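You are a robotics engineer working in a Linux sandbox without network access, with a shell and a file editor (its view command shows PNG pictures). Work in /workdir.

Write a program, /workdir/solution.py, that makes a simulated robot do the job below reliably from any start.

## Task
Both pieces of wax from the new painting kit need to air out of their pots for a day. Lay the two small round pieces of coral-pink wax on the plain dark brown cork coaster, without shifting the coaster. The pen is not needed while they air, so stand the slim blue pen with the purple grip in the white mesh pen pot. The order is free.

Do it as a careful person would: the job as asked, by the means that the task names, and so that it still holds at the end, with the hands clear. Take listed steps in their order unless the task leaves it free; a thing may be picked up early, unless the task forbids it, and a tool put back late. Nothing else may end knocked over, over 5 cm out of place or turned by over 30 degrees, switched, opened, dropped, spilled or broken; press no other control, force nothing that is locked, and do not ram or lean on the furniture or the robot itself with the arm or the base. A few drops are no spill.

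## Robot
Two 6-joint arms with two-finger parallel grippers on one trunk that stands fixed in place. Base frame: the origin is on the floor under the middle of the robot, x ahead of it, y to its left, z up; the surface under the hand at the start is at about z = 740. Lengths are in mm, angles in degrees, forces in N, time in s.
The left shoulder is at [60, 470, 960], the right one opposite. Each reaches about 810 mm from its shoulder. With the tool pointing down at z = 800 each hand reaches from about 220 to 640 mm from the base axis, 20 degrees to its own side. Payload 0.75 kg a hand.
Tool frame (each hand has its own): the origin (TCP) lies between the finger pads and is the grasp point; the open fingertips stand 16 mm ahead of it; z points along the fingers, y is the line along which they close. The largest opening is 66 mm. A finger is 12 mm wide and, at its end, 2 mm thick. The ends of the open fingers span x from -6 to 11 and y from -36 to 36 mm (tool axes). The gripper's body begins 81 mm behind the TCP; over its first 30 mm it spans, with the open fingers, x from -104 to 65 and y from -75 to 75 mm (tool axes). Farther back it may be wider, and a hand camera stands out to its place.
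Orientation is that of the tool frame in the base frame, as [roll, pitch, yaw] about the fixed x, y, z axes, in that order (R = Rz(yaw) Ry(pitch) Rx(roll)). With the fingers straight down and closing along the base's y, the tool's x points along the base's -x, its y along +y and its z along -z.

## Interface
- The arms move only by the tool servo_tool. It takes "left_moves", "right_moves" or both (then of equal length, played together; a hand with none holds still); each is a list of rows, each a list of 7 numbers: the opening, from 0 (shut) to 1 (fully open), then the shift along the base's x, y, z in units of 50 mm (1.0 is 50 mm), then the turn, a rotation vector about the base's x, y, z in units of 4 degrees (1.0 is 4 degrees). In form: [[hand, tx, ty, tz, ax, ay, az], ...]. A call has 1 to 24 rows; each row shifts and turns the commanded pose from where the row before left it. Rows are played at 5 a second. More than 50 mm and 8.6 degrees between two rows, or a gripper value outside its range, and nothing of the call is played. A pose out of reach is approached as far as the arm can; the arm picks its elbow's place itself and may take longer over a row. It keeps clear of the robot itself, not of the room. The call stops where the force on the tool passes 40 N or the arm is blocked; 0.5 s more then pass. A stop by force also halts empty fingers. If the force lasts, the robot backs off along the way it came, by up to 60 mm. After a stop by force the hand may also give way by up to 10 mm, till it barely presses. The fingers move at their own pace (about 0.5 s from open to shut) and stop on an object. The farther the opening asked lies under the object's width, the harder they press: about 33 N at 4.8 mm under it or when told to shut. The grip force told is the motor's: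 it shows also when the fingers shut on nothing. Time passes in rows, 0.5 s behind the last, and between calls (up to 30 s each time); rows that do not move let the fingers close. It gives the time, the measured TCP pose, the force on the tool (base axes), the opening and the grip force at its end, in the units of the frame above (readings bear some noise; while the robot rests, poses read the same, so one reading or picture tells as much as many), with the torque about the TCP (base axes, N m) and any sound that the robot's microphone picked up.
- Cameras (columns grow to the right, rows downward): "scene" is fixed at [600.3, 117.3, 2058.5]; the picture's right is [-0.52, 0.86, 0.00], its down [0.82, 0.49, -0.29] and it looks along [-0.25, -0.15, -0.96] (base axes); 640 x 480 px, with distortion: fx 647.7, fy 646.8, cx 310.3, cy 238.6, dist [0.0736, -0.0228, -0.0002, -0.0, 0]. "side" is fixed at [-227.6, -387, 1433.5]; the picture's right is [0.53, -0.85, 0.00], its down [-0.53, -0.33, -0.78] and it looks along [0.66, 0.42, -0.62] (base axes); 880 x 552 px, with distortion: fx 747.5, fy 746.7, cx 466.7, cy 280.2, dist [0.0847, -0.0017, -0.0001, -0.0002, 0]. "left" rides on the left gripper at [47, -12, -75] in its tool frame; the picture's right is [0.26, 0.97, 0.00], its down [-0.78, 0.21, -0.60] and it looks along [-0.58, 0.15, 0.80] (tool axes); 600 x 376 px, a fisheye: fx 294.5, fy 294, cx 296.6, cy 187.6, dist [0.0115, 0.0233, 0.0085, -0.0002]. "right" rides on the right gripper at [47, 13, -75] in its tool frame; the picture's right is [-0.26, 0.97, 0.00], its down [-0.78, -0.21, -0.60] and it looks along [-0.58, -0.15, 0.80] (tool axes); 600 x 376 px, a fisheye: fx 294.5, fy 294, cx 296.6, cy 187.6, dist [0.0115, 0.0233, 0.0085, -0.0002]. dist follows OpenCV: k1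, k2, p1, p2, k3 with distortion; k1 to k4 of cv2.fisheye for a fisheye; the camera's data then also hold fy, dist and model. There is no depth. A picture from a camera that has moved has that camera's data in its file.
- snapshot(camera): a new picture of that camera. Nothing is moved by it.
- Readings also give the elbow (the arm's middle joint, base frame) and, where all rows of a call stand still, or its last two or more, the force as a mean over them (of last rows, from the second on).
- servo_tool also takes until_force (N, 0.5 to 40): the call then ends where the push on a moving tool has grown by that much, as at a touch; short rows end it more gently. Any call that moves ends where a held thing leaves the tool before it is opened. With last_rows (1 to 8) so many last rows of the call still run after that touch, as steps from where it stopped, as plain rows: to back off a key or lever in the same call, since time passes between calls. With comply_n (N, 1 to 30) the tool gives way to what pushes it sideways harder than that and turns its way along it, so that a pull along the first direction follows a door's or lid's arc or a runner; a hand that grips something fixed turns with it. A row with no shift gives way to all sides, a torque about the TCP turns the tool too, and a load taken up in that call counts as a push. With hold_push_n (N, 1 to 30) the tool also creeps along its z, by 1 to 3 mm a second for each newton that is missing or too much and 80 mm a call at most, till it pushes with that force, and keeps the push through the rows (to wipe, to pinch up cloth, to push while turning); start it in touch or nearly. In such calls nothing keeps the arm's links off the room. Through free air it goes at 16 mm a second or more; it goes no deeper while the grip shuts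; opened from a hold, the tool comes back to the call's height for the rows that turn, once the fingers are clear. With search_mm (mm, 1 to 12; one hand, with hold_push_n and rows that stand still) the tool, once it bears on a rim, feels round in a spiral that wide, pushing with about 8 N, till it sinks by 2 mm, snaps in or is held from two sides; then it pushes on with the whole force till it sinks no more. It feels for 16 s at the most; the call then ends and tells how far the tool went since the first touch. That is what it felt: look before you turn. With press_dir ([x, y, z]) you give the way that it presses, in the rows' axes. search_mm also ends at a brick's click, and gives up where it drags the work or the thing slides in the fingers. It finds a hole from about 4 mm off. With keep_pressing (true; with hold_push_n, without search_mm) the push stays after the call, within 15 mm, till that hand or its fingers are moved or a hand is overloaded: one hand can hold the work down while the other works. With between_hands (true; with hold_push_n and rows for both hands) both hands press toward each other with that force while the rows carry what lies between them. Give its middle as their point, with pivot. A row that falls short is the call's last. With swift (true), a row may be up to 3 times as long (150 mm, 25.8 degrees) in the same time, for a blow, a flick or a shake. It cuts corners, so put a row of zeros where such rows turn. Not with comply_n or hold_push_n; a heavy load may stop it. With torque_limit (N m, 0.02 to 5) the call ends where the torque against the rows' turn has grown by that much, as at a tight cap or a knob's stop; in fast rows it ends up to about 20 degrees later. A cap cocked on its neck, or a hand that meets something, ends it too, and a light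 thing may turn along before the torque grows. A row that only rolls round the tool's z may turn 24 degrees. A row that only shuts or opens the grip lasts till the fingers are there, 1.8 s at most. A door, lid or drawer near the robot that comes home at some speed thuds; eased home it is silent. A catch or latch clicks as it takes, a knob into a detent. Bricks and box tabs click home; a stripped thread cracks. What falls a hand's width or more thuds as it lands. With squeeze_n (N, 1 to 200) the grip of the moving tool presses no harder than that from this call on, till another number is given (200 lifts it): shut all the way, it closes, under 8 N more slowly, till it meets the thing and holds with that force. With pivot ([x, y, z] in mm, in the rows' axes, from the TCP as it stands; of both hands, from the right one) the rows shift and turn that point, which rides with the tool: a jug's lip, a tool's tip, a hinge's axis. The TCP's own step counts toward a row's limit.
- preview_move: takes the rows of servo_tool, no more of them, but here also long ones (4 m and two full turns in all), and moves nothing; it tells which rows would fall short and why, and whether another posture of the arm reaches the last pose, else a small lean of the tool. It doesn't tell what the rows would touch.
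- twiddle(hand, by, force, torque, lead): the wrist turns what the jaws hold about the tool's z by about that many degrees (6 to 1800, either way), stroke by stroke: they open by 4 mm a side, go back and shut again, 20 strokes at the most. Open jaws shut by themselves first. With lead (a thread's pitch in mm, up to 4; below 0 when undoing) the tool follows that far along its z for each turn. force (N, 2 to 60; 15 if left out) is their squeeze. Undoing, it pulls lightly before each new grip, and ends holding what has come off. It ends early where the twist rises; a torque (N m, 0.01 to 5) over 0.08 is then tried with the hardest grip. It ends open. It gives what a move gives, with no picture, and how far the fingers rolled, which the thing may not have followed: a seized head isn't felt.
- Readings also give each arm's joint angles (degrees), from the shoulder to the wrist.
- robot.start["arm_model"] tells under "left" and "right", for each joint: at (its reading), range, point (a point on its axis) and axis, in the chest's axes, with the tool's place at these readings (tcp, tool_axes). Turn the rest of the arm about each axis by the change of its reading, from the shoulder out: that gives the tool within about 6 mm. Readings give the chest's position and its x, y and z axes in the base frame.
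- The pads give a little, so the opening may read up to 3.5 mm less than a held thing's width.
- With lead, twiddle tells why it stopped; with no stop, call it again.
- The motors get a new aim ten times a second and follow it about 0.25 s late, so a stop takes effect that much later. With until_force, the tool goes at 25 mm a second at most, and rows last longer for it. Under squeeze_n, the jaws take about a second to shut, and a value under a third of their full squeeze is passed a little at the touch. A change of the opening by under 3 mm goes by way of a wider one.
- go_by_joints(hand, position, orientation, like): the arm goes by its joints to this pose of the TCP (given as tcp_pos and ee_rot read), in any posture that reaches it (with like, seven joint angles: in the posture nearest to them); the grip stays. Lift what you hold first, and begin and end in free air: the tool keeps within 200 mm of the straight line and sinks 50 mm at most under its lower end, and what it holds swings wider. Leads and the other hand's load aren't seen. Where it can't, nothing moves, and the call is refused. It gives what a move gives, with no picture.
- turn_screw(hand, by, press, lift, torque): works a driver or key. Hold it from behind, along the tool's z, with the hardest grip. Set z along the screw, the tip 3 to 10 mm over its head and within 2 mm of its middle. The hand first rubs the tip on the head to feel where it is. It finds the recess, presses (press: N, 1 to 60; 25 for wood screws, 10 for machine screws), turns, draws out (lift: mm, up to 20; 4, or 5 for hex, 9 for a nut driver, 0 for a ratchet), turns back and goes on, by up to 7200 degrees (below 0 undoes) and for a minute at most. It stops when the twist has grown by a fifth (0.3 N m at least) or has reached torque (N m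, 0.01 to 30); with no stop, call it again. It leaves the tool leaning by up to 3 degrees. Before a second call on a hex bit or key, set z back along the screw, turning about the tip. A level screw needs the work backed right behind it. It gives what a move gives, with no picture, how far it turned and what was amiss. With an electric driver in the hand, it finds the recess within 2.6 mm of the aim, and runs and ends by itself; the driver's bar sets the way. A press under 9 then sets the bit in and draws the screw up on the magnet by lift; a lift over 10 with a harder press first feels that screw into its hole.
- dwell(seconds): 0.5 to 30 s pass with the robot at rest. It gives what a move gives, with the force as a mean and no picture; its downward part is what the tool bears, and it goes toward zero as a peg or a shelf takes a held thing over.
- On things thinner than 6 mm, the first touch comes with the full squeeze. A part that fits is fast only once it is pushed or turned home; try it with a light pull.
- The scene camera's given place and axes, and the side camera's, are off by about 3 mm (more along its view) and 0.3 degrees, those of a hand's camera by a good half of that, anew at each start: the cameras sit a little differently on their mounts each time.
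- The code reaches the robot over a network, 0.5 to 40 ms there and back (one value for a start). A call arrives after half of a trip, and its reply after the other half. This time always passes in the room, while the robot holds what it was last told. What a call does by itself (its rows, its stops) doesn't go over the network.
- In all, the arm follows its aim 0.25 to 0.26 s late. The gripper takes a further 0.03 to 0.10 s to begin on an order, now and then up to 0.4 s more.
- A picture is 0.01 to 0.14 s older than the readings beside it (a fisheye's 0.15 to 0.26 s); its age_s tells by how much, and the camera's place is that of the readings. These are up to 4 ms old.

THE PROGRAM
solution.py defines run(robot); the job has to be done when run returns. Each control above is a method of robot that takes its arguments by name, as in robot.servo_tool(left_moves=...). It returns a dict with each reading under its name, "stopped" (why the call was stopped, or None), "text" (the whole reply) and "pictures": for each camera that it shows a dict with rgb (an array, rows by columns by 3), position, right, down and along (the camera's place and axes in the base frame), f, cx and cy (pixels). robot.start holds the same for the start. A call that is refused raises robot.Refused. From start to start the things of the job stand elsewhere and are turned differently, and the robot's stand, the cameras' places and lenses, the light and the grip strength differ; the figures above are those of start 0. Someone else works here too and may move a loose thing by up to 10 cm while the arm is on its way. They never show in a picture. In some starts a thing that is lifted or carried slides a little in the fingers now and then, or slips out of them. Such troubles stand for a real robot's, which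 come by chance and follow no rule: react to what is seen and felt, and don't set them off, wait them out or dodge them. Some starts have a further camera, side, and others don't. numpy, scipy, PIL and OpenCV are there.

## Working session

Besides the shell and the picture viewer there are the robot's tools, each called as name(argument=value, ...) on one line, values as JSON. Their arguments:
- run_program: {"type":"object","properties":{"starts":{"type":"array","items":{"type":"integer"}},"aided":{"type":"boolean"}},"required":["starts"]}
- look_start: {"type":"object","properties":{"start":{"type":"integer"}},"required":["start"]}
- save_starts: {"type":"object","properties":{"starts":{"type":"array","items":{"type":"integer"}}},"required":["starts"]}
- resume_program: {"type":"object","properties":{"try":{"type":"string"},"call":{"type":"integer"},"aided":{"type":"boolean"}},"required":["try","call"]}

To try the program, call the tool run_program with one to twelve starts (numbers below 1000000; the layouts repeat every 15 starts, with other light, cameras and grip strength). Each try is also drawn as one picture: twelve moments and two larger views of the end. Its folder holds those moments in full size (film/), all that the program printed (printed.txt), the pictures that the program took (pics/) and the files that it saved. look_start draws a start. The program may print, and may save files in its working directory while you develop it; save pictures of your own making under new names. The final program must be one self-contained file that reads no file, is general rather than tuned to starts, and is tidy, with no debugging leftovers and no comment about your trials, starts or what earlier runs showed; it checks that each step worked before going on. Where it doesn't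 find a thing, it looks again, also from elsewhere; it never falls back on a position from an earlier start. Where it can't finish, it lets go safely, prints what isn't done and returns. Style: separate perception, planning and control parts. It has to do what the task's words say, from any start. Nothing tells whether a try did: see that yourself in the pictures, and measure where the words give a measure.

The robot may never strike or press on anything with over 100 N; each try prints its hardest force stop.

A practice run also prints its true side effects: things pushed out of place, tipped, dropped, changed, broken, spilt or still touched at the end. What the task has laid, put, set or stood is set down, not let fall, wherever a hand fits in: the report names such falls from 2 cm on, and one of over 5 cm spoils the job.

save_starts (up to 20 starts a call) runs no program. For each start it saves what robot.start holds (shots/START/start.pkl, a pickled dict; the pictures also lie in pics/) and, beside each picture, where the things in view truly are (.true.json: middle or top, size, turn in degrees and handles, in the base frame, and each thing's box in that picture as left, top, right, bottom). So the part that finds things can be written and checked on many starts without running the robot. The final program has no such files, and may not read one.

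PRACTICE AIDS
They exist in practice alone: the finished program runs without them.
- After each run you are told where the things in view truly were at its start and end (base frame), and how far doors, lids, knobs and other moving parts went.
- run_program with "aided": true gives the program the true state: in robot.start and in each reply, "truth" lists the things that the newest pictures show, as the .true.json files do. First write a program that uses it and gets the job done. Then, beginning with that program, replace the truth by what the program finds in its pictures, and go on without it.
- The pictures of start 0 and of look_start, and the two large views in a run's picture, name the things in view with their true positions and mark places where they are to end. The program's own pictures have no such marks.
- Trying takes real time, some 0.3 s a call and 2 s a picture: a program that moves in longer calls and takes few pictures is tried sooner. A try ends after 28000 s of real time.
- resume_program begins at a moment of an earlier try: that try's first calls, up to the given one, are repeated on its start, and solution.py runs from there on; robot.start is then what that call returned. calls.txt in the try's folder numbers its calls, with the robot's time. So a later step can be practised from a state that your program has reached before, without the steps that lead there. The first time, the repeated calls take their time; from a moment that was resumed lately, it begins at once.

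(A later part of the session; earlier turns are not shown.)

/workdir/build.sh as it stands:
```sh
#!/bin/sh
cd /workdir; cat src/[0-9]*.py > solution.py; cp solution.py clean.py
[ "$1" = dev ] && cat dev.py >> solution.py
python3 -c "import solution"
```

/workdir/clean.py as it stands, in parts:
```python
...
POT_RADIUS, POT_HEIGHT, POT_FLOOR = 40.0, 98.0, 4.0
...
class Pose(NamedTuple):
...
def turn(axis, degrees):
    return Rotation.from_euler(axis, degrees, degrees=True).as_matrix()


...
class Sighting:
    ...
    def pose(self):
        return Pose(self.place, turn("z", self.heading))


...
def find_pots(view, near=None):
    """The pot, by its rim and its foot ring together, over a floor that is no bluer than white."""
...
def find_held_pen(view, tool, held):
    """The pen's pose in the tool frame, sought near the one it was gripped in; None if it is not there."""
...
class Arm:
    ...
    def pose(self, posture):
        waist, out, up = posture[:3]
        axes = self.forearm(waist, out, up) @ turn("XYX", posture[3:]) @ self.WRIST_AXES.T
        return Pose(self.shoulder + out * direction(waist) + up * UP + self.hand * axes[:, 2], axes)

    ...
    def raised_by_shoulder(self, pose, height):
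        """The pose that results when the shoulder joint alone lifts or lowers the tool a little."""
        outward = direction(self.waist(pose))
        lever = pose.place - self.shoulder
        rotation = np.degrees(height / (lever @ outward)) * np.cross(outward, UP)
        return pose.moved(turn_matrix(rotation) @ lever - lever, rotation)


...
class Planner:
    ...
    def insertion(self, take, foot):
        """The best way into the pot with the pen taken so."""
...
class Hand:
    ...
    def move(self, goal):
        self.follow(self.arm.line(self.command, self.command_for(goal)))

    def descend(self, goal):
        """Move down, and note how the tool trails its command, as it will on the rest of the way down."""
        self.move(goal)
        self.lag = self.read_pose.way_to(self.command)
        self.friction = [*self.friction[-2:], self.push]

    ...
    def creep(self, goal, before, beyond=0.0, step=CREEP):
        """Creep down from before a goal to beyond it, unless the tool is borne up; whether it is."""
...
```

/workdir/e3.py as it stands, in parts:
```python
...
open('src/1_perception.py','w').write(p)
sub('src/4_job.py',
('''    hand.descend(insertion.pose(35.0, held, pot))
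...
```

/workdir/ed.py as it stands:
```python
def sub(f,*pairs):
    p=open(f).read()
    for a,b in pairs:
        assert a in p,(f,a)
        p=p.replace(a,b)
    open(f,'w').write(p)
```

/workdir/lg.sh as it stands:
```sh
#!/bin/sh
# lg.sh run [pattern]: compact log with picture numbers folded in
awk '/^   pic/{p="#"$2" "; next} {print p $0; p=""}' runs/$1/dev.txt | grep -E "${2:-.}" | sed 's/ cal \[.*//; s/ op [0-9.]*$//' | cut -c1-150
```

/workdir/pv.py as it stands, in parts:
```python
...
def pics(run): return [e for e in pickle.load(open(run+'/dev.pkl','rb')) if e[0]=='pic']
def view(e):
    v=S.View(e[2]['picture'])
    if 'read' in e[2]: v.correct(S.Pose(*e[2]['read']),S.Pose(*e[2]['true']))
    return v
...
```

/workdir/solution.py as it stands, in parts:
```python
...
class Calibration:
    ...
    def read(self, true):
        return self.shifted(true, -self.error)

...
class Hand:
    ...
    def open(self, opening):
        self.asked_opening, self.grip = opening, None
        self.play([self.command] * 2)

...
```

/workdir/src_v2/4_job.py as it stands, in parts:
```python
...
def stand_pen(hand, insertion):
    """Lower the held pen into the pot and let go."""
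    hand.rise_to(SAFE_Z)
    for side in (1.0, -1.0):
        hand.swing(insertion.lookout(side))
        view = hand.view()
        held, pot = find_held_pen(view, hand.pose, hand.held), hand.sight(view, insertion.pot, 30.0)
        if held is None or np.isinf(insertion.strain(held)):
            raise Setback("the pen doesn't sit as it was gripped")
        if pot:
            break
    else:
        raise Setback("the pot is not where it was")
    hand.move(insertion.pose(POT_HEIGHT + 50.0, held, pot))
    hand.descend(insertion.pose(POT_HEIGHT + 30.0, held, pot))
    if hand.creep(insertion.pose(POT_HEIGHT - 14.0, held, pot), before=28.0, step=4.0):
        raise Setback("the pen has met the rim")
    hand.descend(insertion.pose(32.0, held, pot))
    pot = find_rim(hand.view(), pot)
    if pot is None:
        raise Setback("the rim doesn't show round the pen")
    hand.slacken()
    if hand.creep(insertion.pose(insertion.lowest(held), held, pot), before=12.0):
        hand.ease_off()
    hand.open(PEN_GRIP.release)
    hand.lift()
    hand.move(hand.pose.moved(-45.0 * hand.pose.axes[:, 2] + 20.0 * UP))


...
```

```bash
cd /workdir && ls runs/022_start214 runs/022_start214/film && for s in 212 214; do echo == $s; ./lg.sh 022_start$s | tail -22; done
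```

```text
runs/022_start214:
calls.txt
dev.pkl
dev.txt
film
film.png
pics
printed.txt
solution.py

runs/022_start214/film:
00_0s.png
01_12s.png
02_23s.png
03_42s.png
04_59s.png
05_76s.png
06_85s.png
07_102s.png
08_122s.png
09_139s.png
10_157s.png
11_172s.png
== 212
162 r creep True [347.7,-87.7,756.4] fric [5.3,5.4,6.1] dz -3.1 tipz 741.0 F [0.,-3.4,10.]
#35 163 r sight pen [-0.4,0.4,2.1] 0.2 0.59 tool [37.3,1.8,36.5]
164 r closed 6.5 21.2 [348.9,-89.,755.1]
166 r lifted [353.1,-83.2,771.8] th 1.0
168 r move [353.1,-83.2,975.] err [-2.5,-1.6,-21.3] [-1.7,1.4,0.2] F [1.8,2.,-8.9]
172 r swing [397.9,-145.4,963.] err [-2.2,-0.7,-3.] [1.5,0.3,0.6] F [-7.1,-10.9,-1.1]
#36 held pen ['[-1.4,2.6,3.7]', '[-0.,-2.5,0.1]']
172 r sight pot [-0.4,2.3,3.3] 0.0 0.6 tool [19.1,57.7,229.8]
174 r move [510.9,-130.3,997.4] err [-4.5,1.3,-6.8] [1.2,0.4,1.3] F [-14.6,-16.6,-3.3]
175 r move [510.9,-130.3,977.4] err [-2.5,2.9,-0.8] [1.5,-0.1,1.2] F [3.1,4.,6.6]
176 r move [509.2,-129.,961.4] err [1.2,-1.6,0.] [-0.4,0.3,0.] F [2.8,3.9,7.1]
181 r creep False [509.2,-131.5,931.8] fric [6.1,6.6,7.1] dz -1.5 tipz 915.1 F [-2.,-3.5,3.9]
183 r move [500.8,-126.5,881.4] err [0.3,-0.8,-0.4] [0.1,-0.,-0.1] F [2.9,3.7,4.7]
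#37 rim ('[-3.,9.,0.]', 0.77)
185 r move [494.9,-114.1,865.4] err [-0.8,-1.3,-0.9] [-0.2,-0.1,0.] F [-1.4,-2.6,5.9]
191 r creep False [493.,-115.9,853.1] fric [7.1,4.7,5.9] dz -0.2 tipz 836.4 F [0.7,0.6,4.9]
192 r opened 24.0 [492.7,-117.,851.]
194 r lifted [492.8,-115.6,859.] th 1.0
195 r move [465.2,-105.4,913.] err [0.4,-0.7,-22.3] [-1.6,1.1,0.3] F [7.7,8.9,-6.6]
196 r move [465.6,-106.2,975.] err [-0.2,0.9,-25.3] [-2.,1.5,0.1] F [-0.5,-1.7,-8.6]
200 r swing [300.,-469.9,1000.3] err [3.6,2.6,0.5] [0.7,0.9,-0.5] F [13.3,1.5,2.8]
#38 survey wax[431.7,197.,745.]q0.96 wax[396.8,198.,745.]q0.95 coaster[415.5,195.6,740.]q0.88 pot[488.5,-121.,740.]q0.79 None inpot True
== 214
140 r creep True [317.3,-159.1,757.5] fric [4.,5.3,4.6] dz -0.0 tipz 742.1 F [-0.7,-1.,10.1]
#29 140 r sight pen [-0.1,-0.2,1.1] -0.7 0.74 tool [19.2,-0.6,29.3]
142 r closed 12.0 24.1 [317.5,-159.1,757.]
144 r lifted [322.8,-152.9,776.4] th 1.4
146 r move [322.8,-152.9,975.] err [0.6,-0.,-18.] [-1.6,1.4,0.1] F [-3.5,-3.9,-9.1]
148 r swing [581.5,-221.7,963.] err [1.4,2.7,-15.1] [-0.2,1.7,1.2] F [12.6,6.4,3.5]
#30 held pen ['[0.,-0.4,0.5]', '[1.1,0.3,-1.9]']
148 r sight pot [-0.1,-4.7,7.6] 0.0 0.73 tool [14.8,41.4,212.7]
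151 r move [605.6,-113.7,993.] err [-0.1,-1.6,-10.5] [-0.6,1.,1.4] F [-22.4,-12.9,-3.1]
152 r move [605.6,-113.7,973.] err [3.2,-0.2,-3.1] [-0.1,0.2,1.3] F [6.7,3.,7.]
153 r move [604.7,-115.1,957.] err [0.1,-1.2,-25.9] [-0.9,1.6,-0.4] F [23.,11.9,0.3]
153 r creep False [604.3,-116.,930.8] fric [4.6,7.,0.3] dz 1.8 tipz 914.0 F [6.9,3.7,-3.]
154 r move [598.3,-121.7,877.] err [-2.2,2.8,22.2] [0.9,-1.6,0.5] F [3.,3.1,3.3]
#31 rim ('[7.,-7.,2.]', 0.86)
157 r move [604.,-131.2,863.] err [-0.7,1.7,3.7] [0.,-0.1,0.4] F [4.2,2.,4.1]
164 r creep False [601.4,-132.4,851.6] fric [0.3,3.3,4.1] dz 0.6 tipz 834.8 F [-4.,-1.1,4.5]
165 r opened 24.5 [601.2,-132.8,850.6]
166 r lifted [600.8,-131.8,854.3] th 1.4
167 r move [581.4,-153.2,908.8] err [0.1,-0.7,-22.5] [-0.5,1.4,-0.4] F [17.6,10.8,-6.5]
168 r move [581.5,-153.9,975.] err [-1.6,-1.4,-30.7] [-1.1,2.4,-0.3] F [-2.8,-0.3,-9.2]
172 r swing [300.,-470.1,1000.1] err [5.1,-0.1,1.1] [0.7,-0.5,-0.8] F [13.2,1.1,2.]
#32 survey wax[422.2,262.4,745.]q0.62 wax[394.7,285.,745.]q0.56 coaster[409.4,271.1,740.]q0.76 pot[592.,-128.5,740.]q0.66 None inpot True
```

View /workdir/runs/022_start214/film.png

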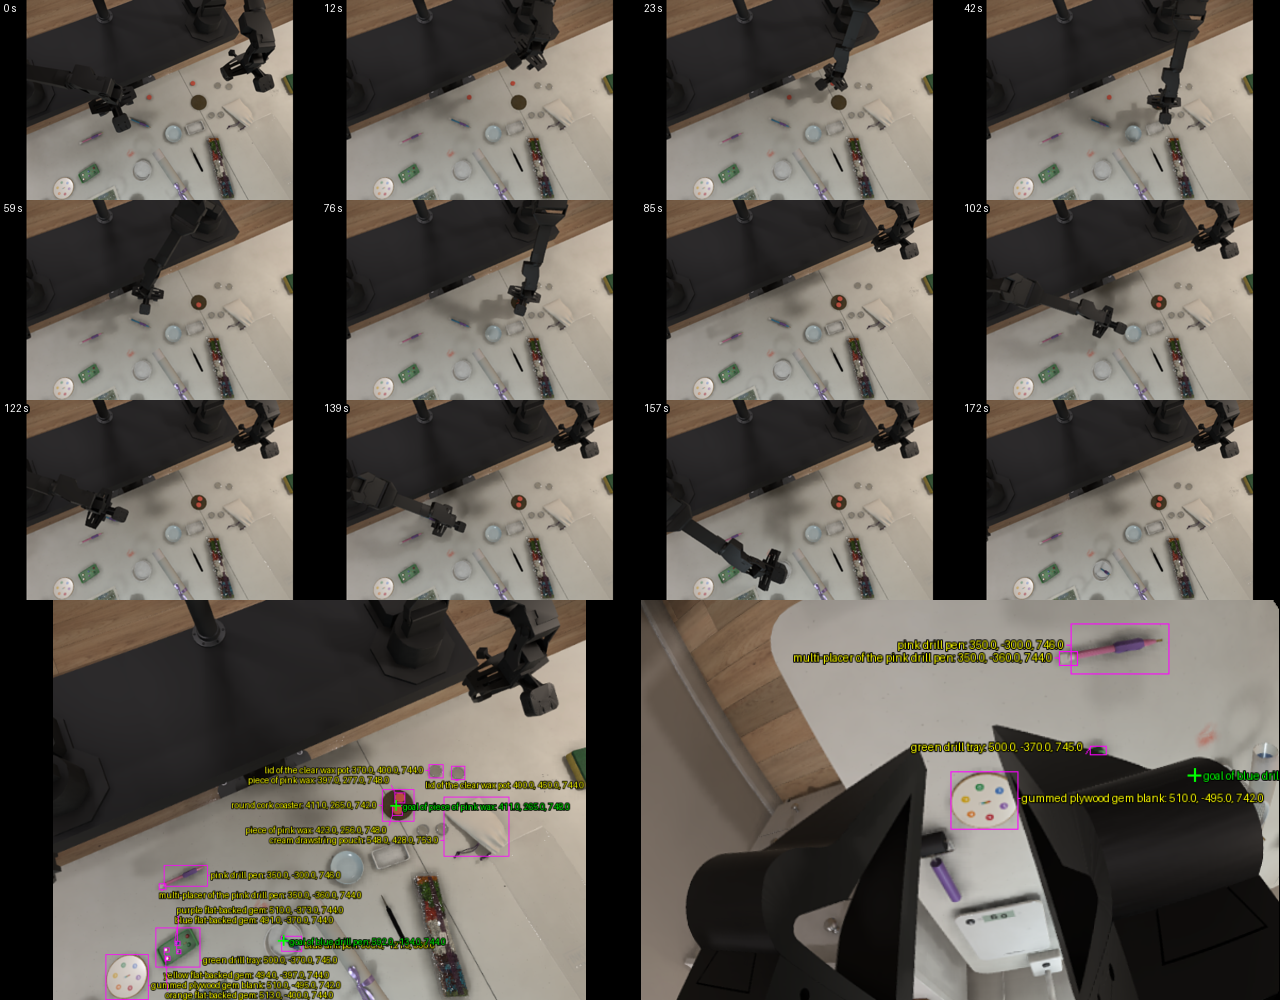

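```bash
cd /workdir && cat tr.py; python3 tr.py runs/022_start214 147-158; grep -n -E '^ *(14[5-9]|15[0-2])' runs/022_start214/calls.txt | cut -c1-250 | head -12
```

```text
import sys,pickle,numpy as np,clean as S
np.set_printoptions(precision=1,suppress=True,linewidth=200)
L=pickle.load(open(sys.argv[1]+'/dev.pkl','rb'))
sp=[tuple(map(float,a.split('-'))) for a in sys.argv[2:]]
for e in L:
    if e[0]=='play' and any(a<=e[2]<=b for a,b in sp):
        _,side,t,c,p,F,op,st=e
        u=S.direction(S.bearing(p-[60,470 if side=='left' else -470,0])); W=np.array([u,np.cross(S.UP,u),S.UP])
        print(f'{t:.1f}',side[0],'r,z',np.array([np.hypot(*(p-[60,470 if side=='left' else -470,0])[:2]),p[2]]),'lag',W@(p-c),'F',W@F,op,st or '')
148.4 r r,z [581.3 944.3] lag [-1.1  1.8 -7.9] F [14.1  0.2  3.5] 12.0 
150.8 r r,z [651.6 979.5] lag [-4.5 -0.9 -3.3] F [-25.8   1.5  -3.1] 12.0 
151.7 r r,z [655.1 966.9] lag [-1.  -1.5  4.1] F [ 7.2 -1.2  7. ] 12.0 
152.6 r r,z [650.5 928.1] lag [ -1.6  -2.5 -21.8] F [25.8 -2.7  0.3] 12.0 
153.3 r r,z [650.1 927.8] lag [ -1.8  -2.1 -18.1] F [ 7.8 -0.7 -3. ] 12.0 
154.4 r r,z [641.8 896.2] lag [-1.9  1.   0.4] F [4.2 0.9 3.3] 12.0 
155.9 r r,z [641.6 895.9] lag [-2.1  1.7  0.1] F [ 9.1 -0.8  3.2] 12.5 
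157.1 r r,z [642.1 863.7] lag [-1.6  2.8  4.1] F [ 4.6 -0.6  4.1] 12.5 
157.8 r r,z [642.1 862.1] lag [-1.4  2.8  4. ] F [ 5.1 -0.7  4.9] 12.5 
145:145 143.5 s servo_tool
146:146 145.6 s servo_tool
147:147 148.4 s servo_tool
148:148 148.4 s snapshot
149:149 150.8 s servo_tool
150:150 151.7 s servo_tool
151:151 152.6 s servo_tool
152:152 153.3 s servo_tool
```

```bash
cd /workdir && for r in runs/01[015]_* runs/022_*; do echo $r $(./lg.sh ${r#runs/} | awk '/held pen/{n=1;next} n&&/ move /{n++; if(n<=6) {match($0,/err \[[^]]*\]/); printf "%s ", substr($0,RSTART+4,RLENGTH-4)}} /survey/{n=0}'); done
```

```text
runs/010_start5 [-0.3,2.,-6.3] [1.1,1.9,-2.4] [0.4,-0.9,-8.6] [1.7,-0.8,10.3] [-1.,0.,-0.4]
runs/010_start6 [3.4,1.5,-21.] [3.3,1.7,-9.7] [-0.7,0.3,-9.8] [-1.7,3.2,22.9] [-3.8,-2.5,-3.1]
runs/010_start7 [1.3,5.3,-3.6] [3.5,7.2,1.9] [-0.8,-1.1,-5.8] [-1.,-1.3,6.] [1.4,1.5,-24.8] [-0.1,6.3,-1.6] [1.1,6.6,2.9] [-1.9,0.2,-1.6] [4.3,-2.9,-0.3] [0.8,-0.3,1.2]
runs/010_start8 [-0.9,1.2,-3.3] [1.3,2.8,1.8] [0.6,-0.5,-7.4] [0.8,0.,6.4] [-0.4,0.5,0.3]
runs/011_start10 [-2.5,0.9,-6.9] [-1.3,2.6,-2.] [-1.3,-0.5,-12.3] [-0.7,-2.8,12.4] [-0.7,2.,0.1]
runs/011_start11 [1.4,1.4,-9.7] [3.3,2.9,-2.6] [-0.6,-1.1,-19.1] [0.7,0.9,18.] [-1.6,2.3,1.7]
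runs/011_start12 [-1.2,1.9,-5.2] [0.5,3.,0.7] [0.9,0.2,-6.5] [1.5,-2.3,5.8] [-1.2,1.3,0.6]
runs/011_start13 [1.1,4.7,-4.6] [1.8,4.5,1.] [0.5,-1.5,-0.5] [1.1,0.5,-1.4] [0.,-0.7,1.3]
runs/011_start14 [-2.8,-3.4,-14.6]
runs/011_start9 [-1.7,7.8,-3.8] [0.8,7.9,1.] [-0.8,-0.4,-7.3] [0.5,-2.5,9.9] [-1.7,-1.2,-5.3]
runs/015_start12 [-0.2,3.3,-5.8] [2.1,4.8,-0.7] [-1.1,-0.6,-10.1] [0.8,-2.,12.6] [-1.7,1.8,-1.4]
runs/015_start14 [3.3,5.9,-6.2] [4.6,6.4,-1.1] [0.,-0.7,-8.2] [-1.9,-2.8,7.7] [0.,-1.8,0.2]
runs/015_start29 [1.4,1.3,-7.6] [3.9,2.8,-1.3] [1.8,-1.7,-1.9] [1.,1.,1.] [0.4,0.2,1.5]
runs/015_start44 [-0.7,2.1,-7.6] [1.,2.8,-2.9] [0.2,-0.,-6.6] [0.8,-2.9,8.4] [-0.7,-0.2,-1.2]
runs/022_start210 [-2.1,3.8,-3.2] [0.9,4.5,3.9] [-0.8,-0.1,-4.6] [3.6,-0.9,4.4] [0.6,-0.3,-1.1]
runs/022_start211 [-1.3,1.9,-7.6] [0.4,2.3,-1.2] [1.5,-0.7,-2.8] [1.6,-2.9,3.1] [-0.4,-0.,-0.5]
runs/022_start212 [-4.5,1.3,-6.8] [-2.5,2.9,-0.8] [1.2,-1.6,0.] [0.3,-0.8,-0.4] [-0.8,-1.3,-0.9]
runs/022_start213 [4.2,2.6,-7.7] [4.5,2.9,0.9] [-0.5,0.2,-7.6] [-1.,3.4,6.6] [2.6,-1.5,1.]
runs/022_start214 [-0.1,-1.6,-10.5] [3.2,-0.2,-3.1] [0.1,-1.2,-25.9] [-2.2,2.8,22.2] [-0.7,1.7,3.7]
runs/022_start224 [0.1,-1.6,-23.8] [1.3,-0.5,-10.6] [-1.1,0.2,-12.4] [-0.7,4.,22.] [0.8,-0.9,1.3]
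```

```bash
cd /workdir && python3 - <<'E'
from ed import sub
sub('src/4_job.py',('''    hand.move(insertion.pose(POT_HEIGHT + 50.0, held, pot))
    hand.descend(insertion.pose(POT_HEIGHT + 30.0, held, pot))
    if hand.creep(insertion.pose(POT_HEIGHT - 14.0, held, pot), before=28.0, step=4.0):
''','''    entered = insertion.pose(POT_HEIGHT - 14.0, held, pot)
    hand.move(hand.arm.raised_by_shoulder(entered, 72.0))
    hand.descend(hand.arm.raised_by_shoulder(entered, 44.0))
    if hand.creep(entered, before=28.0, step=4.0):
'''))
E
./build.sh dev
```

```text
(no output)
```

run_program(starts=[229,231,236,239], aided=true)

```text
start 229: the program ran to its end; ended at 183 s after 179 calls; force stops 0; side effects: none; picture: runs/023_start229/film.png
truly, at the start (base frame, mm): piece of pink wax middle [304.0, 285.0, 743.0], turned 120.0 degrees; round cork coaster middle [411.0, 265.0, 742.0], turned -64.0 degrees; piece of pink wax middle [277.0, 40.0, 743.0], turned 40.0 degrees; blue drill pen middle [385.0, -56.0, 746.0], turned -137.0 degrees; pen pot top [592.0, -134.0, 744.0], turned 77.0 degrees; multi-placer of the blue drill pen middle [341.0, -97.0, 744.0], turned -137.0 degrees; lid of the clear wax pot middle [370.0, 400.0, 744.0], turned -90.0 degrees; clear wax pot middle [498.0, 290.0, 747.0], turned -90.0 degrees; clear wax pot middle [515.0, 335.0, 747.0], turned -90.0 degrees; lid of the clear wax pot middle [400.0, 450.0, 744.0], turned -90.0 degrees; cream drawstring pouch middle [548.0, 428.0, 753.0]; small glazed dish middle [502.0, 72.0, 748.0], turned -90.0 degrees; pink drill pen middle [350.0, -300.0, 746.0], turned -90.0 degrees; long drawstring middle [588.0, 359.0, 747.0]; white drill tray middle [520.0,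 185.0, 745.0], turned -96.0 degrees; short drawstring middle [619.0, 389.0, 757.0]
truly, at the end (base frame, mm): piece of pink wax middle [423.0, 252.0, 748.0], turned 173.0 degrees; round cork coaster middle [411.0, 265.0, 742.0], turned -64.0 degrees; piece of pink wax middle [397.0, 280.0, 748.0], turned 56.0 degrees; blue drill pen middle [598.0, -135.0, 800.0], turned -172.0 degrees; pen pot top [592.0, -134.0, 744.0], turned 77.0 degrees; lid of the clear wax pot middle [370.0, 400.0, 744.0], turned -90.0 degrees; lid of the clear wax pot middle [400.0, 450.0, 744.0], turned -90.0 degrees; multi-placer of the pink drill pen middle [350.0, -360.0, 744.0], turned -90.0 degrees; pink drill pen middle [350.0, -300.0, 746.0], turned -90.0 degrees; yellow flat-backed gem middle [494.0, -397.0, 744.0], turned -90.0 degrees; blue flat-backed gem middle [491.0, -370.0, 744.0], turned -90.0 degrees; gummed plywood gem blank middle [510.0, -495.0, 742.0], turned -90.0 degrees; green drill tray middle [500.0, -370.0, 745.0], turned -82.0 degrees; orange flat-backed gem middle [513.0, -400.0, 744.0], turned -90.0 degrees; red flat-backed gem middle [487.0, -343.0, 744.0], turned -90.0 degrees; purple flat-backed gem middle [510.0, -373.0, 744.0], turned -90.0 degrees
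truly, parts that move: upper arm of the tweezers turns from 0 (shut) to 3 (open) degrees: -0 at the start, -0 to -0 on the way, -0 at the end
Done.

start 231: the program ran to its end; ended at 157 s after 164 calls; force stops 0; side effects: none; picture: runs/023_start231/film.png
truly, at the start (base frame, mm): piece of pink wax middle [382.0, 267.0, 743.0], turned 158.0 degrees; round cork coaster middle [320.0, 139.0, 742.0], turned -117.0 degrees; piece of pink wax middle [300.0, -26.0, 743.0], turned -8.0 degrees; blue drill pen middle [266.0, -163.0, 746.0], turned -122.0 degrees; pen pot top [498.0, -201.0, 744.0], turned 1.0 degrees; pen pot middle [498.0, -201.0, 789.0], turned 1.0 degrees; multi-placer of the blue drill pen middle [234.0, -214.0, 744.0], turned -122.0 degrees; small glazed dish middle [452.0, 22.0, 748.0], turned -90.0 degrees; pink drill pen middle [300.0, -350.0, 746.0], turned -90.0 degrees; white drill tray middle [470.0, 135.0, 745.0], turned -96.0 degrees; clear wax pot middle [448.0, 240.0, 747.0], turned -90.0 degrees; red flat-backed gem middle [437.0, -393.0, 744.0], turned -90.0 degrees; green flat-backed gem middle [456.0, -396.0, 744.0], turned -90.0 degrees; blue flat-backed gem middle [441.0, -420.0, 744.0], turned -90.0 degrees; multi-placer of the pink drill pen middle [300.0, -410.0, 744.0], turned -90.0 degrees; green drill tray middle [450.0, -420.0, 745.0], turned -82.0 degrees
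truly, at the end (base frame, mm): piece of pink wax middle [306.0, 157.0, 748.0], turned 123.0 degrees; round cork coaster middle [320.0, 138.0, 742.0], turned -117.0 degrees; piece of pink wax middle [327.0, 128.0, 748.0], turned 5.0 degrees; blue drill pen middle [504.0, -201.0, 799.0], turned 169.0 degrees; pen pot top [498.0, -201.0, 744.0], turned 1.0 degrees; multi-placer of the pink drill pen middle [300.0, -410.0, 744.0], turned -90.0 degrees; lid of the clear wax pot middle [350.0, 400.0, 744.0], turned -90.0 degrees; pink drill pen middle [300.0, -350.0, 746.0], turned -90.0 degrees; lid of the clear wax pot middle [320.0, 350.0, 744.0], turned -90.0 degrees; yellow flat-backed gem middle [444.0, -447.0, 744.0], turned -90.0 degrees; blue flat-backed gem middle [441.0, -420.0, 744.0], turned -90.0 degrees; red flat-backed gem middle [437.0, -393.0, 744.0], turned -90.0 degrees; green drill tray middle [450.0, -420.0, 745.0], turned -82.0 degrees; orange flat-backed gem middle [463.0, -450.0, 744.0], turned -90.0 degrees; purple flat-backed gem middle [460.0, -423.0, 744.0], turned -90.0 degrees; green flat-backed gem middle [456.0, -396.0, 744.0], turned -90.0 degrees
truly, parts that move: upper arm of the tweezers turns from 0 (shut) to 3 (open) degrees: -0 at the start, -0 to -0 on the way, -0 at the end
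Done.

start 236: the program ran to its end; ended at 189 s after 207 calls; force stops 0; side effects: none; picture: runs/023_start236/film.png
truly, at the start (base frame, mm): piece of pink wax middle [483.0, 245.0, 743.0], turned -41.0 degrees; round cork coaster middle [383.0, 101.0, 742.0], turned 39.0 degrees; piece of pink wax middle [357.0, -45.0, 743.0], turned 11.0 degrees; blue drill pen middle [307.0, -174.0, 746.0], turned 86.0 degrees; pen pot top [682.0, -186.0, 744.0], turned -118.0 degrees; multi-placer of the blue drill pen middle [311.0, -114.0, 744.0], turned 86.0 degrees; pink drill pen middle [400.0, -350.0, 746.0], turned -90.0 degrees; lid of the clear wax pot middle [420.0, 350.0, 744.0], turned -90.0 degrees; clear wax pot middle [548.0, 240.0, 747.0], turned -90.0 degrees; white drill tray middle [570.0, 135.0, 745.0], turned -96.0 degrees; small glazed dish middle [552.0, 22.0, 748.0], turned -90.0 degrees; multi-placer of the pink drill pen middle [400.0, -410.0, 744.0], turned -90.0 degrees; clear wax pot middle [565.0, 285.0, 747.0], turned -90.0 degrees; lid of the clear wax pot middle [450.0, 400.0, 744.0], turned -90.0 degrees; red flat-backed gem middle [537.0, -393.0, 744.0], turned -90.0 degrees; green flat-backed gem middle [556.0, -396.0, 744.0], turned -90.0 degrees
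truly, at the end (base frame, mm): piece of pink wax middle [368.0, 113.0, 748.0], turned -32.0 degrees; round cork coaster middle [383.0, 101.0, 742.0], turned 39.0 degrees; piece of pink wax middle [399.0, 89.0, 748.0], turned 52.0 degrees; blue drill pen middle [677.0, -185.0, 791.0], turned 15.0 degrees; pen pot top [680.0, -187.0, 744.0], turned -118.0 degrees; multi-placer of the pink drill pen middle [400.0, -410.0, 744.0], turned -90.0 degrees; lid of the clear wax pot middle [450.0, 400.0, 744.0], turned -90.0 degrees; lid of the clear wax pot middle [420.0, 350.0, 744.0], turned -90.0 degrees; pink drill pen middle [400.0, -350.0, 746.0], turned -90.0 degrees; yellow flat-backed gem middle [544.0, -447.0, 744.0], turned -90.0 degrees; blue flat-backed gem middle [541.0, -420.0, 744.0], turned -90.0 degrees; red flat-backed gem middle [537.0, -393.0, 744.0], turned -90.0 degrees; green drill tray middle [550.0, -420.0, 745.0], turned -82.0 degrees; orange flat-backed gem middle [563.0, -450.0, 744.0], turned -90.0 degrees; purple flat-backed gem middle [560.0, -423.0, 744.0], turned -90.0 degrees; green flat-backed gem middle [556.0, -396.0, 744.0], turned -90.0 degrees
truly, parts that move: upper arm of the tweezers turns from 0 (shut) to 3 (open) degrees: -0 at the start, -0 to -0 on the way, -0 at the end
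Done.

start 239: the program ran to its end; ended at 141 s after 141 calls; force stops 0; side effects: none; picture: runs/023_start239/film.png
truly, at the start (base frame, mm): piece of pink wax middle [305.0, 185.0, 743.0], turned -117.0 degrees; round cork coaster middle [385.0, 172.0, 742.0], turned 91.0 degrees; piece of pink wax middle [286.0, 30.0, 743.0], turned 10.0 degrees; blue drill pen middle [286.0, -229.0, 746.0], turned 96.0 degrees; pen pot top [517.0, -208.0, 744.0], turned -69.0 degrees; pen pot middle [517.0, -208.0, 789.0], turned -69.0 degrees; multi-placer of the blue drill pen middle [280.0, -169.0, 744.0], turned 96.0 degrees; pink drill pen middle [350.0, -350.0, 746.0], turned -90.0 degrees; multi-placer of the pink drill pen middle [350.0, -410.0, 744.0], turned -90.0 degrees; small glazed dish middle [502.0, 22.0, 748.0], turned -90.0 degrees; white drill tray middle [520.0, 135.0, 745.0], turned -96.0 degrees; clear wax pot middle [498.0, 240.0, 747.0], turned -90.0 degrees; red flat-backed gem middle [487.0, -393.0, 744.0], turned -90.0 degrees; green flat-backed gem middle [506.0, -396.0, 744.0], turned -90.0 degrees; blue flat-backed gem middle [491.0, -420.0, 744.0], turned -90.0 degrees; lid of the clear wax pot middle [370.0, 350.0, 744.0], turned -90.0 degrees
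truly, at the end (base frame, mm): piece of pink wax middle [396.0, 160.0, 748.0], turned -154.0 degrees; round cork coaster middle [385.0, 172.0, 742.0], turned 91.0 degrees; piece of pink wax middle [373.0, 186.0, 748.0], turned 31.0 degrees; blue drill pen middle [517.0, -206.0, 790.0], turned -42.0 degrees; pen pot top [517.0, -208.0, 744.0], turned -69.0 degrees; multi-placer of the pink drill pen middle [350.0, -410.0, 744.0], turned -90.0 degrees; pink drill pen middle [350.0, -350.0, 746.0], turned -90.0 degrees; lid of the clear wax pot middle [400.0, 400.0, 744.0], turned -90.0 degrees; lid of the clear wax pot middle [370.0, 350.0, 744.0], turned -90.0 degrees; blue flat-backed gem middle [491.0, -420.0, 744.0], turned -90.0 degrees; yellow flat-backed gem middle [494.0, -447.0, 744.0], turned -90.0 degrees; red flat-backed gem middle [487.0, -393.0, 744.0], turned -90.0 degrees; green drill tray middle [500.0, -420.0, 745.0], turned -82.0 degrees; purple flat-backed gem middle [510.0, -423.0, 744.0], turned -90.0 degrees; orange flat-backed gem middle [513.0, -450.0, 744.0], turned -90.0 degrees; green flat-backed gem middle [506.0, -396.0, 744.0], turned -90.0 degrees
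truly, parts that move: upper arm of the tweezers turns from 0 (shut) to 3 (open) degrees: -0 at the start, -0 to -0 on the way, -0 at the end
Done.
```

```bash
cd /workdir && for r in runs/023_*; do echo $r; ./lg.sh ${r#runs/} | awk '/held pen/{n=1} n' | grep -v survey | head -14 | cut -c1-125; done; python3 tr.py runs/023_start236 172-186 | cut -c1-100
```

```text
runs/023_start229
#30 held pen ['[-1.3,-1.1,-1.7]', '[0.9,-4.3,-1.6]']
159 r sight pot [-0.6,-2.,3.6] 0.0 0.65 tool [2.9,47.4,213.2]
161 r move [617.5,-124.3,993.2] err [-2.6,-2.4,-11.6] [-0.8,0.6,1.5] F [-19.1,-13.8,-3.7]
162 r move [618.1,-123.9,965.1] err [-2.3,-1.2,-7.1] [-0.5,0.1,1.3] F [-10.3,-7.5,2.]
163 r move [618.1,-123.9,949.1] err [-0.3,-0.,-3.5] [-0.2,0.2,-0.1] F [-20.7,-16.,-3.8]
168 r creep False [616.8,-124.4,921.6] fric [4.5,2.,-3.8] dz 0.5 tipz 904.5 F [-11.1,-8.6,0.8]
169 r move [609.1,-127.,869.1] err [1.4,-0.1,8.9] [0.4,-0.4,0.2] F [5.3,2.6,6.4]
#31 rim ('[5.,-6.,0.]', 0.79)
171 r move [611.5,-133.2,853.1] err [-1.4,2.6,-0.8] [-0.1,-0.2,0.4] F [6.7,4.5,6.4]
174 r creep False [606.7,-133.1,840.1] fric [-3.8,6.4,6.4] dz -1.0 tipz 823.0 F [-18.9,-13.6,1.9]
176 r opened 24.2 [607.4,-132.8,840.1]
177 r lifted [608.2,-132.7,844.4] th 1.0
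178 r move [583.4,-140.4,901.2] err [0.,-3.,-24.5] [-1.,1.2,-0.7] F [18.5,12.2,-4.7]
179 r move [583.4,-143.4,975.] err [-2.,-2.5,-30.1] [-1.7,2.3,-0.6] F [-3.4,-1.1,-9.7]
runs/023_start231
#28 held pen ['[2.,-0.5,-1.6]', '[0.4,3.,-0.6]']
128 r sight pot [-0.5,-0.5,3.1] 0.0 0.79 tool [15.3,53.2,218.8]
130 r move [521.,-204.8,995.3] err [-2.1,2.2,-3.8] [-0.7,-0.7,1.2] F [-10.7,-9.1,0.6]
131 r move [521.9,-204.,967.3] err [-0.6,2.6,-3.1] [-0.4,-1.,1.2] F [-9.5,-9.4,-0.4]
132 r move [521.9,-204.,951.2] err [-0.2,-0.6,-0.1] [0.1,-0.1,0.2] F [-10.9,-8.8,0.4]
138 r creep False [521.6,-206.1,924.6] fric [5.,-0.4,0.4] dz 1.4 tipz 908.0 F [-8.4,-6.3,1.8]
139 r move [512.7,-202.9,871.2] err [3.5,0.3,4.2] [0.1,-0.2,-0.3] F [1.6,1.3,6.6]
#29 rim ('[3.,-6.,-6.]', 0.77)
141 r move [513.3,-206.,849.2] err [-1.4,1.7,-0.1] [0.1,0.1,-0.1] F [1.9,2.7,5.7]
149 r creep False [510.1,-208.2,836.2] fric [0.4,6.6,5.7] dz -1.0 tipz 819.6 F [-1.5,-2.8,7.7]
150 r opened 24.4 [509.9,-209.,833.2]
151 r lifted [511.3,-206.9,844.4] th 1.0
152 r move [481.6,-200.3,897.6] err [-0.5,-2.6,-19.4] [-1.3,0.8,0.2] F [11.9,11.1,-7.7]
154 r move [481.2,-202.9,975.] err [-1.6,-1.6,-21.7] [-1.8,1.4,0.2] F [0.5,1.,-7.9]
runs/023_start236
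#32 held pen ['[-3.,-1.7,0.7]', '[0.3,-1.1,-0.6]']
144 r sight pot [8.9,-2.7,-0.3] 0.0 0.65 tool [26.5,44.8,237.8]
146 r move [710.4,-182.3,994.6] err [1.3,0.5,-11.2] [-0.4,-0.3,0.3] F [-22.7,-13.3,-1.1]
147 r move [711.1,-181.9,966.6] err [2.4,1.8,-6.8] [-0.,-1.4,0.6] F [-8.5,-5.6,1.4]
148 r move [711.1,-181.9,950.6] err [-1.7,0.3,-3.4] [-0.1,0.4,-0.1] F [-24.4,-14.2,-1.3]
154 r creep False [709.3,-181.5,924.] fric [5.6,1.4,-1.3] dz 1.5 tipz 908.1 F [5.1,2.8,5.5]
155 r move [701.9,-183.8,870.5] err [1.1,0.5,5.6] [0.4,-0.2,0.] F [6.3,4.,4.6]
#33 rim ('[1.,-8.,-4.]', 0.88)
157 r move [700.2,-191.6,850.6] err [-1.9,1.,1.9] [-0.1,-0.,0.1] F [5.8,3.4,4.3]
166 r creep True [697.4,-192.3,840.6] fric [-1.3,4.6,4.3] dz 2.1 tipz 824.7 F [-17.4,-10.3,8.6]
180 r eased [697.4,-193.9,841.6]
182 r opened 24.2 [697.9,-193.8,842.5]
183 r lifted [701.4,-191.5,867.6] th 1.0
184 r move [667.6,-197.6,916.6] err [1.7,-4.1,-27.6] [-0.8,1.8,0.] F [19.7,11.2,-7.6]
runs/023_start239
#24 held pen ['[-0.3,0.9,3.3]', '[0.2,-2.5,-0.3]']
111 r sight pot [-0.8,-1.1,-2.8] 0.0 0.66 tool [26.3,47.6,237.]
113 r move [538.3,-231.,996.1] err [-1.4,4.5,-6.8] [-0.6,-1.1,1.] F [-15.4,-12.5,-1.9]
114 r move [539.2,-230.2,968.1] err [-0.7,4.7,-7.3] [-0.7,-1.3,0.9] F [-12.4,-11.4,-0.1]
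115 r move [539.2,-230.2,952.] err [0.5,1.,0.7] [0.2,-0.3,0.4] F [-15.9,-13.7,-2.2]
120 r creep False [538.9,-232.,923.] fric [5.4,-0.1,-2.2] dz -1.0 tipz 906.3 F [-4.5,-3.5,3.1]
122 r move [532.4,-224.9,872.] err [2.,-2.8,3.2] [0.2,-0.1,-0.6] F [0.4,-0.2,5.7]
#25 rim ('[-2.,-6.,-2.]', 0.64)
124 r move [529.3,-225.8,854.] err [-1.6,0.,-0.6] [-0.,0.1,-0.] F [3.5,3.9,4.4]
132 r creep False [527.2,-229.1,842.7] fric [-2.2,5.7,4.4] dz 0.7 tipz 826.0 F [-7.6,-7.6,7.9]
133 r opened 24.0 [525.7,-229.8,837.3]
135 r lifted [526.4,-227.7,848.2] th 1.0
136 r move [505.9,-207.,902.5] err [-2.6,-4.5,-21.6] [-2.,1.5,0.2] F [0.3,-1.3,-9.2]
137 r move [503.3,-211.5,975.] err [0.3,-1.2,-22.2] [-1.8,1.3,0.2] F [1.1,0.1,-9.]
172.3 r r,z [686.1 840.2] lag [ -4.5  -0.2 -12.8] F [-4.6 -0.5 -0.9] 7.0 
173.0 r r,z [685.9 840.2] lag [ -5.   -0.3 -14.3] F [-2.4 -0.6 -1.8] 7.0 
173.7 r r,z [686.  840.5] lag [ -5.2  -0.9 -15.5] F [ 6.7  0.1 -0.6] 7.0 
174.5 r r,z [685.9 840.6] lag [ -5.4  -1.  -16.9] F [ 6.1  0.5 -3.1] 7.0 
175.2 r r,z [686.  840.8] lag [ -5.6  -1.1 -18.2] F [ 9.5  0.5 -1.4] 7.0 
175.9 r r,z [686.  840.8] lag [ -5.8  -0.9 -19.7] F [-5.1 -1.5 -3. ] 7.0 
176.6 r r,z [686. 841.] lag [ -6.   -0.8 -21. ] F [ 5.7  1.  -4. ] 7.0 
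177.3 r r,z [685.8 841.1] lag [ -6.4  -1.6 -22.4] F [ 0.1 -0.  -3.5] 7.0 
178.1 r r,z [685.9 841.5] lag [ -6.5  -1.8 -23.5] F [ 9.6  0.8 -4.5] 7.0 
178.8 r r,z [685.8 841.5] lag [ -6.8  -1.6 -25. ] F [ 6.6  0.9 -5.1] 7.0 
179.7 r r,z [685.7 841.5] lag [ -7.2  -1.4 -26.5] F [11.1  0.5 -4.9] 7.0 
180.4 r r,z [685.5 841.8] lag [ -7.5  -1.3 -27.7] F [-2.8 -1.4 -5.8] 7.0 
181.6 r r,z [686.  842.7] lag [ -7.   -1.4 -26.8] F [ 5.5 -1.1 -5. ] 24.2 
182.9 r r,z [690.1 867.8] lag [ -6.3  -0.9 -33.8] F [ 7.2  0.3 -7.7] 24.2 
184.1 r r,z [656.6 889.2] lag [ -3.1  -2.8 -27.4] F [22.5  2.3 -7.6] 24.2 
185.2 r r,z [655.9 943.3] lag [ -3.8   2.6 -31.7] F [-2.9 -0.1 -9.6] 24.2 
```

```bash
cd /workdir && cat > fuzz.py <<'E'
import pv,clean as S,numpy as np,glob,sys,traceback,warnings,collections
warnings.simplefilter('error')
rng=np.random.default_rng(0); n=0; bad=collections.Counter()
for r in sorted(glob.glob('runs/0[12]*'))[int(sys.argv[1])::2]:
    try: P=pv.pics(r)
    except Exception as e: continue
    for k,e in enumerate(P):
        try: v=pv.view(e)
        except Exception as x: bad['view '+str(x)[:60]]+=1; continue
        fs=[S.find_waxes,S.find_coasters,S.find_pens]
        if k%7==0: fs.append(S.find_pots if not v.on_hand else lambda v:S.find_pots(v,np.array([500,-150,740.])))
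        if v.on_hand and 'true' in e[2]:
            held=S.Pose(np.array([20.,0,30]),S.turn('y',-150)) if 'held' not in e[2] else S.Pose(*e[2]['held'])
            fs.append(lambda v:S.find_held_pen(v,S.Pose(*e[2]['true']),held))
        for f in fs:
            n+=1
            try: f(v)
            except Exception as x:
                key=traceback.format_exc().splitlines()[-4:]; key=str(key)[:300]
                if not bad[key]: print(r,k,key,flush=True)
                bad[key]+=1
print(n,'calls',sum(bad.values()),'errors')
E
(timeout 560 python3 fuzz.py 0 & timeout 560 python3 fuzz.py 1; wait)
```

```text
1620 calls 0 errors
1866 calls 0 errorsException ignored in: <_io.FileIO name='runs/010_start6/dev.pkl' mode='rb' closefd=True>
Traceback (most recent call last):
  File "/workdir/pv.py", line 3, in pics
    def pics(run): return [e for e in pickle.load(open(run+'/dev.pkl','rb')) if e[0]=='pic']
ResourceWarning: unclosed file <_io.BufferedReader name='runs/010_start6/dev.pkl'>
Exception ignored in: <_io.FileIO name='runs/010_start5/dev.pkl' mode='rb' closefd=True>
Traceback (most recent call last):
  File "/workdir/pv.py", line 3, in pics
    def pics(run): return [e for e in pickle.load(open(run+'/dev.pkl','rb')) if e[0]=='pic']
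ResourceWarning: unclosed file <_io.BufferedReader name='runs/010_start5/dev.pkl'>
Exception ignored in: <_io.FileIO name='runs/010_start8/dev.pkl' mode='rb' closefd=True>
Traceback (most recent call last):
  File "/workdir/pv.py", line 3, in pics
    def pics(run): return [e for e in pickle.load(open(run+'/dev.pkl','rb')) if e[0]=='pic']
ResourceWarning: unclosed file <_io.BufferedReader name='runs/010_start8/dev.pkl'>
Exception ignored in: <_io.FileIO name='runs/011_start11/dev.pkl' mode='rb' closefd=True>
Traceback (most recent call last):
  File "/workdir/pv.py", line 3, in pics
    def pics(run): return [e for e in pickle.load(open(run+'/dev.pkl','rb')) if e[0]=='pic']
ResourceWarning: unclosed file <_io.BufferedReader name='runs/011_start11/dev.pkl'>
Exception ignored in: <_io.FileIO name='runs/010_start7/dev.pkl' mode='rb' closefd=True>
Traceback (most recent call last):
  File "/workdir/pv.py", line 3, in pics
    def pics(run): return [e for e in pickle.load(open(run+'/dev.pkl','rb')) if e[0]=='pic']
ResourceWarning: unclosed file <_io.BufferedReader name='runs/010_start7/dev.pkl'>
Exception ignored in: <_io.FileIO name='runs/011_start13/dev.pkl' mode='rb' closefd=True>
Traceback (most recent call last):
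  File "/workdir/pv.py", line 3, in pics
    def pics(run): return [e for e in pickle.load(open(run+'/dev.pkl','rb')) if e[0]=='pic']
ResourceWarning: unclosed file <_io.BufferedReader name='runs/011_start13/dev.pkl'>
Exception ignored in: <_io.FileIO name='runs/011_start10/dev.pkl' mode='rb' closefd=True>
Traceback (most recent call last):
  File "/workdir/pv.py", line 3, in pics
    def pics(run): return [e for e in pickle.load(open(run+'/dev.pkl','rb')) if e[0]=='pic']
ResourceWarning: unclosed file <_io.BufferedReader name='runs/011_start10/dev.pkl'>
Exception ignored in: <_io.FileIO name='runs/011_start9/dev.pkl' mode='rb' closefd=True>
Traceback (most recent call last):
  File "/workdir/pv.py", line 3, in pics
    def pics(run): return [e for e in pickle.load(open(run+'/dev.pkl','rb')) if e[0]=='pic']
ResourceWarning: unclosed file <_io.BufferedReader name='runs/011_start9/dev.pkl'>
Exception ignored in: <_io.FileIO name='runs/015_start12/dev.pkl' mode='rb' closefd=True>
Traceback (most recent call last):
  File "/workdir/pv.py", line 3, in pics
    def pics(run): return [e for e in pickle.load(open(run+'/dev.pkl','rb')) if e[0]=='pic']
ResourceWarning: unclosed file <_io.BufferedReader name='runs/015_start12/dev.pkl'>
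Exception ignored in: <_io.FileIO name='runs/011_start12/dev.pkl' mode='rb' closefd=True>
Traceback (most recent call last):
  File "/workdir/pv.py", line 3, in pics
    def pics(run): return [e for e in pickle.load(open(run+'/dev.pkl','rb')) if e[0]=='pic']
ResourceWarning: unclosed file <_io.BufferedReader name='runs/011_start12/dev.pkl'>
Exception ignored in: <_io.FileIO name='runs/015_start29/dev.pkl' mode='rb' closefd=True>
Traceback (most recent call last):
  File "/workdir/pv.py", line 3, in pics
    def pics(run): return [e for e in pickle.load(open(run+'/dev.pkl','rb')) if e[0]=='pic']
ResourceWarning: unclosed file <_io.BufferedReader name='runs/015_start29/dev.pkl'>
Exception ignored in: <_io.FileIO name='runs/011_start14/dev.pkl' mode='rb' closefd=True>
Traceback (most recent call last):
  File "/workdir/pv.py", line 3, in pics
    def pics(run): return [e for e in pickle.load(open(run+'/dev.pkl','rb')) if e[0]=='pic']
ResourceWarning: unclosed file <_io.BufferedReader name='runs/011_start14/dev.pkl'>
Exception ignored in: <_io.FileIO name='runs/016_start14/dev.pkl' mode='rb' closefd=True>
Traceback (most recent call last):
  File "/workdir/pv.py", line 3, in pics
    def pics(run): return [e for e in pickle.load(open(run+'/dev.pkl','rb')) if e[0]=='pic']
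ResourceWarning: unclosed file <_io.BufferedReader name='runs/016_start14/dev.pkl'>
Exception ignored in: <_io.FileIO name='runs/020_start14/dev.pkl' mode='rb' closefd=True>
Traceback (most recent call last):
  File "/workdir/pv.py", line 3, in pics
    def pics(run): return [e for e in pickle.load(open(run+'/dev.pkl','rb')) if e[0]=='pic']
ResourceWarning: unclosed file <_io.BufferedReader name='runs/020_start14/dev.pkl'>
Exception ignored in: <_io.FileIO name='runs/015_start14/dev.pkl' mode='rb' closefd=True>
Traceback (most recent call last):
  File "/workdir/pv.py", line 3, in pics
    def pics(run): return [e for e in pickle.load(open(run+'/dev.pkl','rb')) if e[0]=='pic']
ResourceWarning: unclosed file <_io.BufferedReader name='runs/015_start14/dev.pkl'>
Exception ignored in: <_io.FileIO name='runs/022_start211/dev.pkl' mode='rb' closefd=True>
Traceback (most recent call last):
  File "/workdir/pv.py", line 3, in pics
    def pics(run): return [e for e in pickle.load(open(run+'/dev.pkl','rb')) if e[0]=='pic']
ResourceWarning: unclosed file <_io.BufferedReader name='runs/022_start211/dev.pkl'>
Exception ignored in: <_io.FileIO name='runs/015_start44/dev.pkl' mode='rb' closefd=True>
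Traceback (most recent call last):
  File "/workdir/pv.py", line 3, in pics
    def pics(run): return [e for e in pickle.load(open(run+'/dev.pkl','rb')) if e[0]=='pic']
ResourceWarning: unclosed file <_io.BufferedReader name='runs/015_start44/dev.pkl'>
Exception ignored in: <_io.FileIO name='runs/022_start213/dev.pkl' mode='rb' closefd=True>
Traceback (most recent call last):
  File "/workdir/pv.py", line 3, in pics
    def pics(run): return [e for e in pickle.load(open(run+'/dev.pkl','rb')) if e[0]=='pic']
ResourceWarning: unclosed file <_io.BufferedReader name='runs/022_start213/dev.pkl'>
Exception ignored in: <_io.FileIO name='runs/019_start14/dev.pkl' mode='rb' closefd=True>
Traceback (most recent call last):
  File "/workdir/pv.py", line 3, in pics
    def pics(run): return [e for e in pickle.load(open(run+'/dev.pkl','rb')) if e[0]=='pic']
ResourceWarning: unclosed file <_io.BufferedReader name='runs/019_start14/dev.pkl'>
Exception ignored in: <_io.FileIO name='runs/022_start210/dev.pkl' mode='rb' closefd=True>
Traceback (most recent call last):
  File "/workdir/pv.py", line 3, in pics
    def pics(run): return [e for e in pickle.load(open(run+'/dev.pkl','rb')) if e[0]=='pic']
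ResourceWarning: unclosed file <_io.BufferedReader name='runs/022_start210/dev.pkl'>
Exception ignored in: <_io.FileIO name='runs/022_start224/dev.pkl' mode='rb' closefd=True>
Traceback (most recent call last):
  File "/workdir/pv.py", line 3, in pics
    def pics(run): return [e for e in pickle.load(open(run+'/dev.pkl','rb')) if e[0]=='pic']
ResourceWarning: unclosed file <_io.BufferedReader name='runs/022_start224/dev.pkl'>
Exception ignored in: <_io.FileIO name='runs/022_start212/dev.pkl' mode='rb' closefd=True>
Traceback (most recent call last):
  File "/workdir/pv.py", line 3, in pics
    def pics(run): return [e for e in pickle.load(open(run+'/dev.pkl','rb')) if e[0]=='pic']
ResourceWarning: unclosed file <_io.BufferedReader name='runs/022_start212/dev.pkl'>
Exception ignored in: <_io.FileIO name='runs/023_start231/dev.pkl' mode='rb' closefd=True>
Traceback (most recent call last):
  File "/workdir/pv.py", line 3, in pics
    def pics(run): return [e for e in pickle.load(open(run+'/dev.pkl','rb')) if e[0]=='pic']
ResourceWarning: unclosed file <_io.BufferedReader name='runs/023_start231/dev.pkl'>
Exception ignored in: <_io.FileIO name='runs/022_start214/dev.pkl' mode='rb' closefd=True>
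Traceback (most recent call last):
  File "/workdir/pv.py", line 3, in pics
    def pics(run): return [e for e in pickle.load(open(run+'/dev.pkl','rb')) if e[0]=='pic']
ResourceWarning: unclosed file <_io.BufferedReader name='runs/022_start214/dev.pkl'>
Exception ignored in: <_io.FileIO name='runs/023_start239/dev.pkl' mode='rb' closefd=True>
Traceback (most recent call last):
  File "/workdir/pv.py", line 3, in pics
    def pics(run): return [e for e in pickle.load(open(run+'/dev.pkl','rb')) if e[0]=='pic']
ResourceWarning: unclosed file <_io.BufferedReader name='runs/023_start239/dev.pkl'>
Exception ignored in: <_io.FileIO name='runs/023_start229/dev.pkl' mode='rb' closefd=True>
Traceback (most recent call last):
  File "/workdir/pv.py", line 3, in pics
    def pics(run): return [e for e in pickle.load(open(run+'/dev.pkl','rb')) if e[0]=='pic']
ResourceWarning: unclosed file <_io.BufferedReader name='runs/023_start229/dev.pkl'>
Exception ignored in: <_io.FileIO name='runs/023_start236/dev.pkl' mode='rb' closefd=True>
Traceback (most recent call last):
  File "/workdir/pv.py", line 3, in pics
    def pics(run): return [e for e in pickle.load(open(run+'/dev.pkl','rb')) if e[0]=='pic']
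ResourceWarning: unclosed file <_io.BufferedReader name='runs/023_start236/dev.pkl'>
```

```bash
cd /workdir && ./build.sh && wc -l solution.py && grep -n -i -E 'truth|pickle|open\(["'"'"']|debug|start [0-9]|trial' solution.py; python3 - <<'E'
import ast,re,collections
s=open('solution.py').read(); t=ast.parse(s)
words=collections.Counter(re.findall(r'[A-Za-z_]\w*',s))
names={n.name for n in ast.walk(t) if isinstance(n,(ast.FunctionDef,ast.ClassDef))}|{n.id for n in ast.walk(t) if isinstance(n,ast.Name) and isinstance(n.ctx,ast.Store)}|{a.asname or a.name for n in ast.walk(t) if isinstance(n,(ast.Import,ast.ImportFrom)) for a in n.names}
print('used once:',[n for n in names if words[n]==1]); print('longest line',max(map(len,s.splitlines())))
E
md5sum solution.py
```

```text
1319 solution.py
used once: ['run']
longest line 119
61dee301e119d59816ec567a3057b3df  solution.py
```

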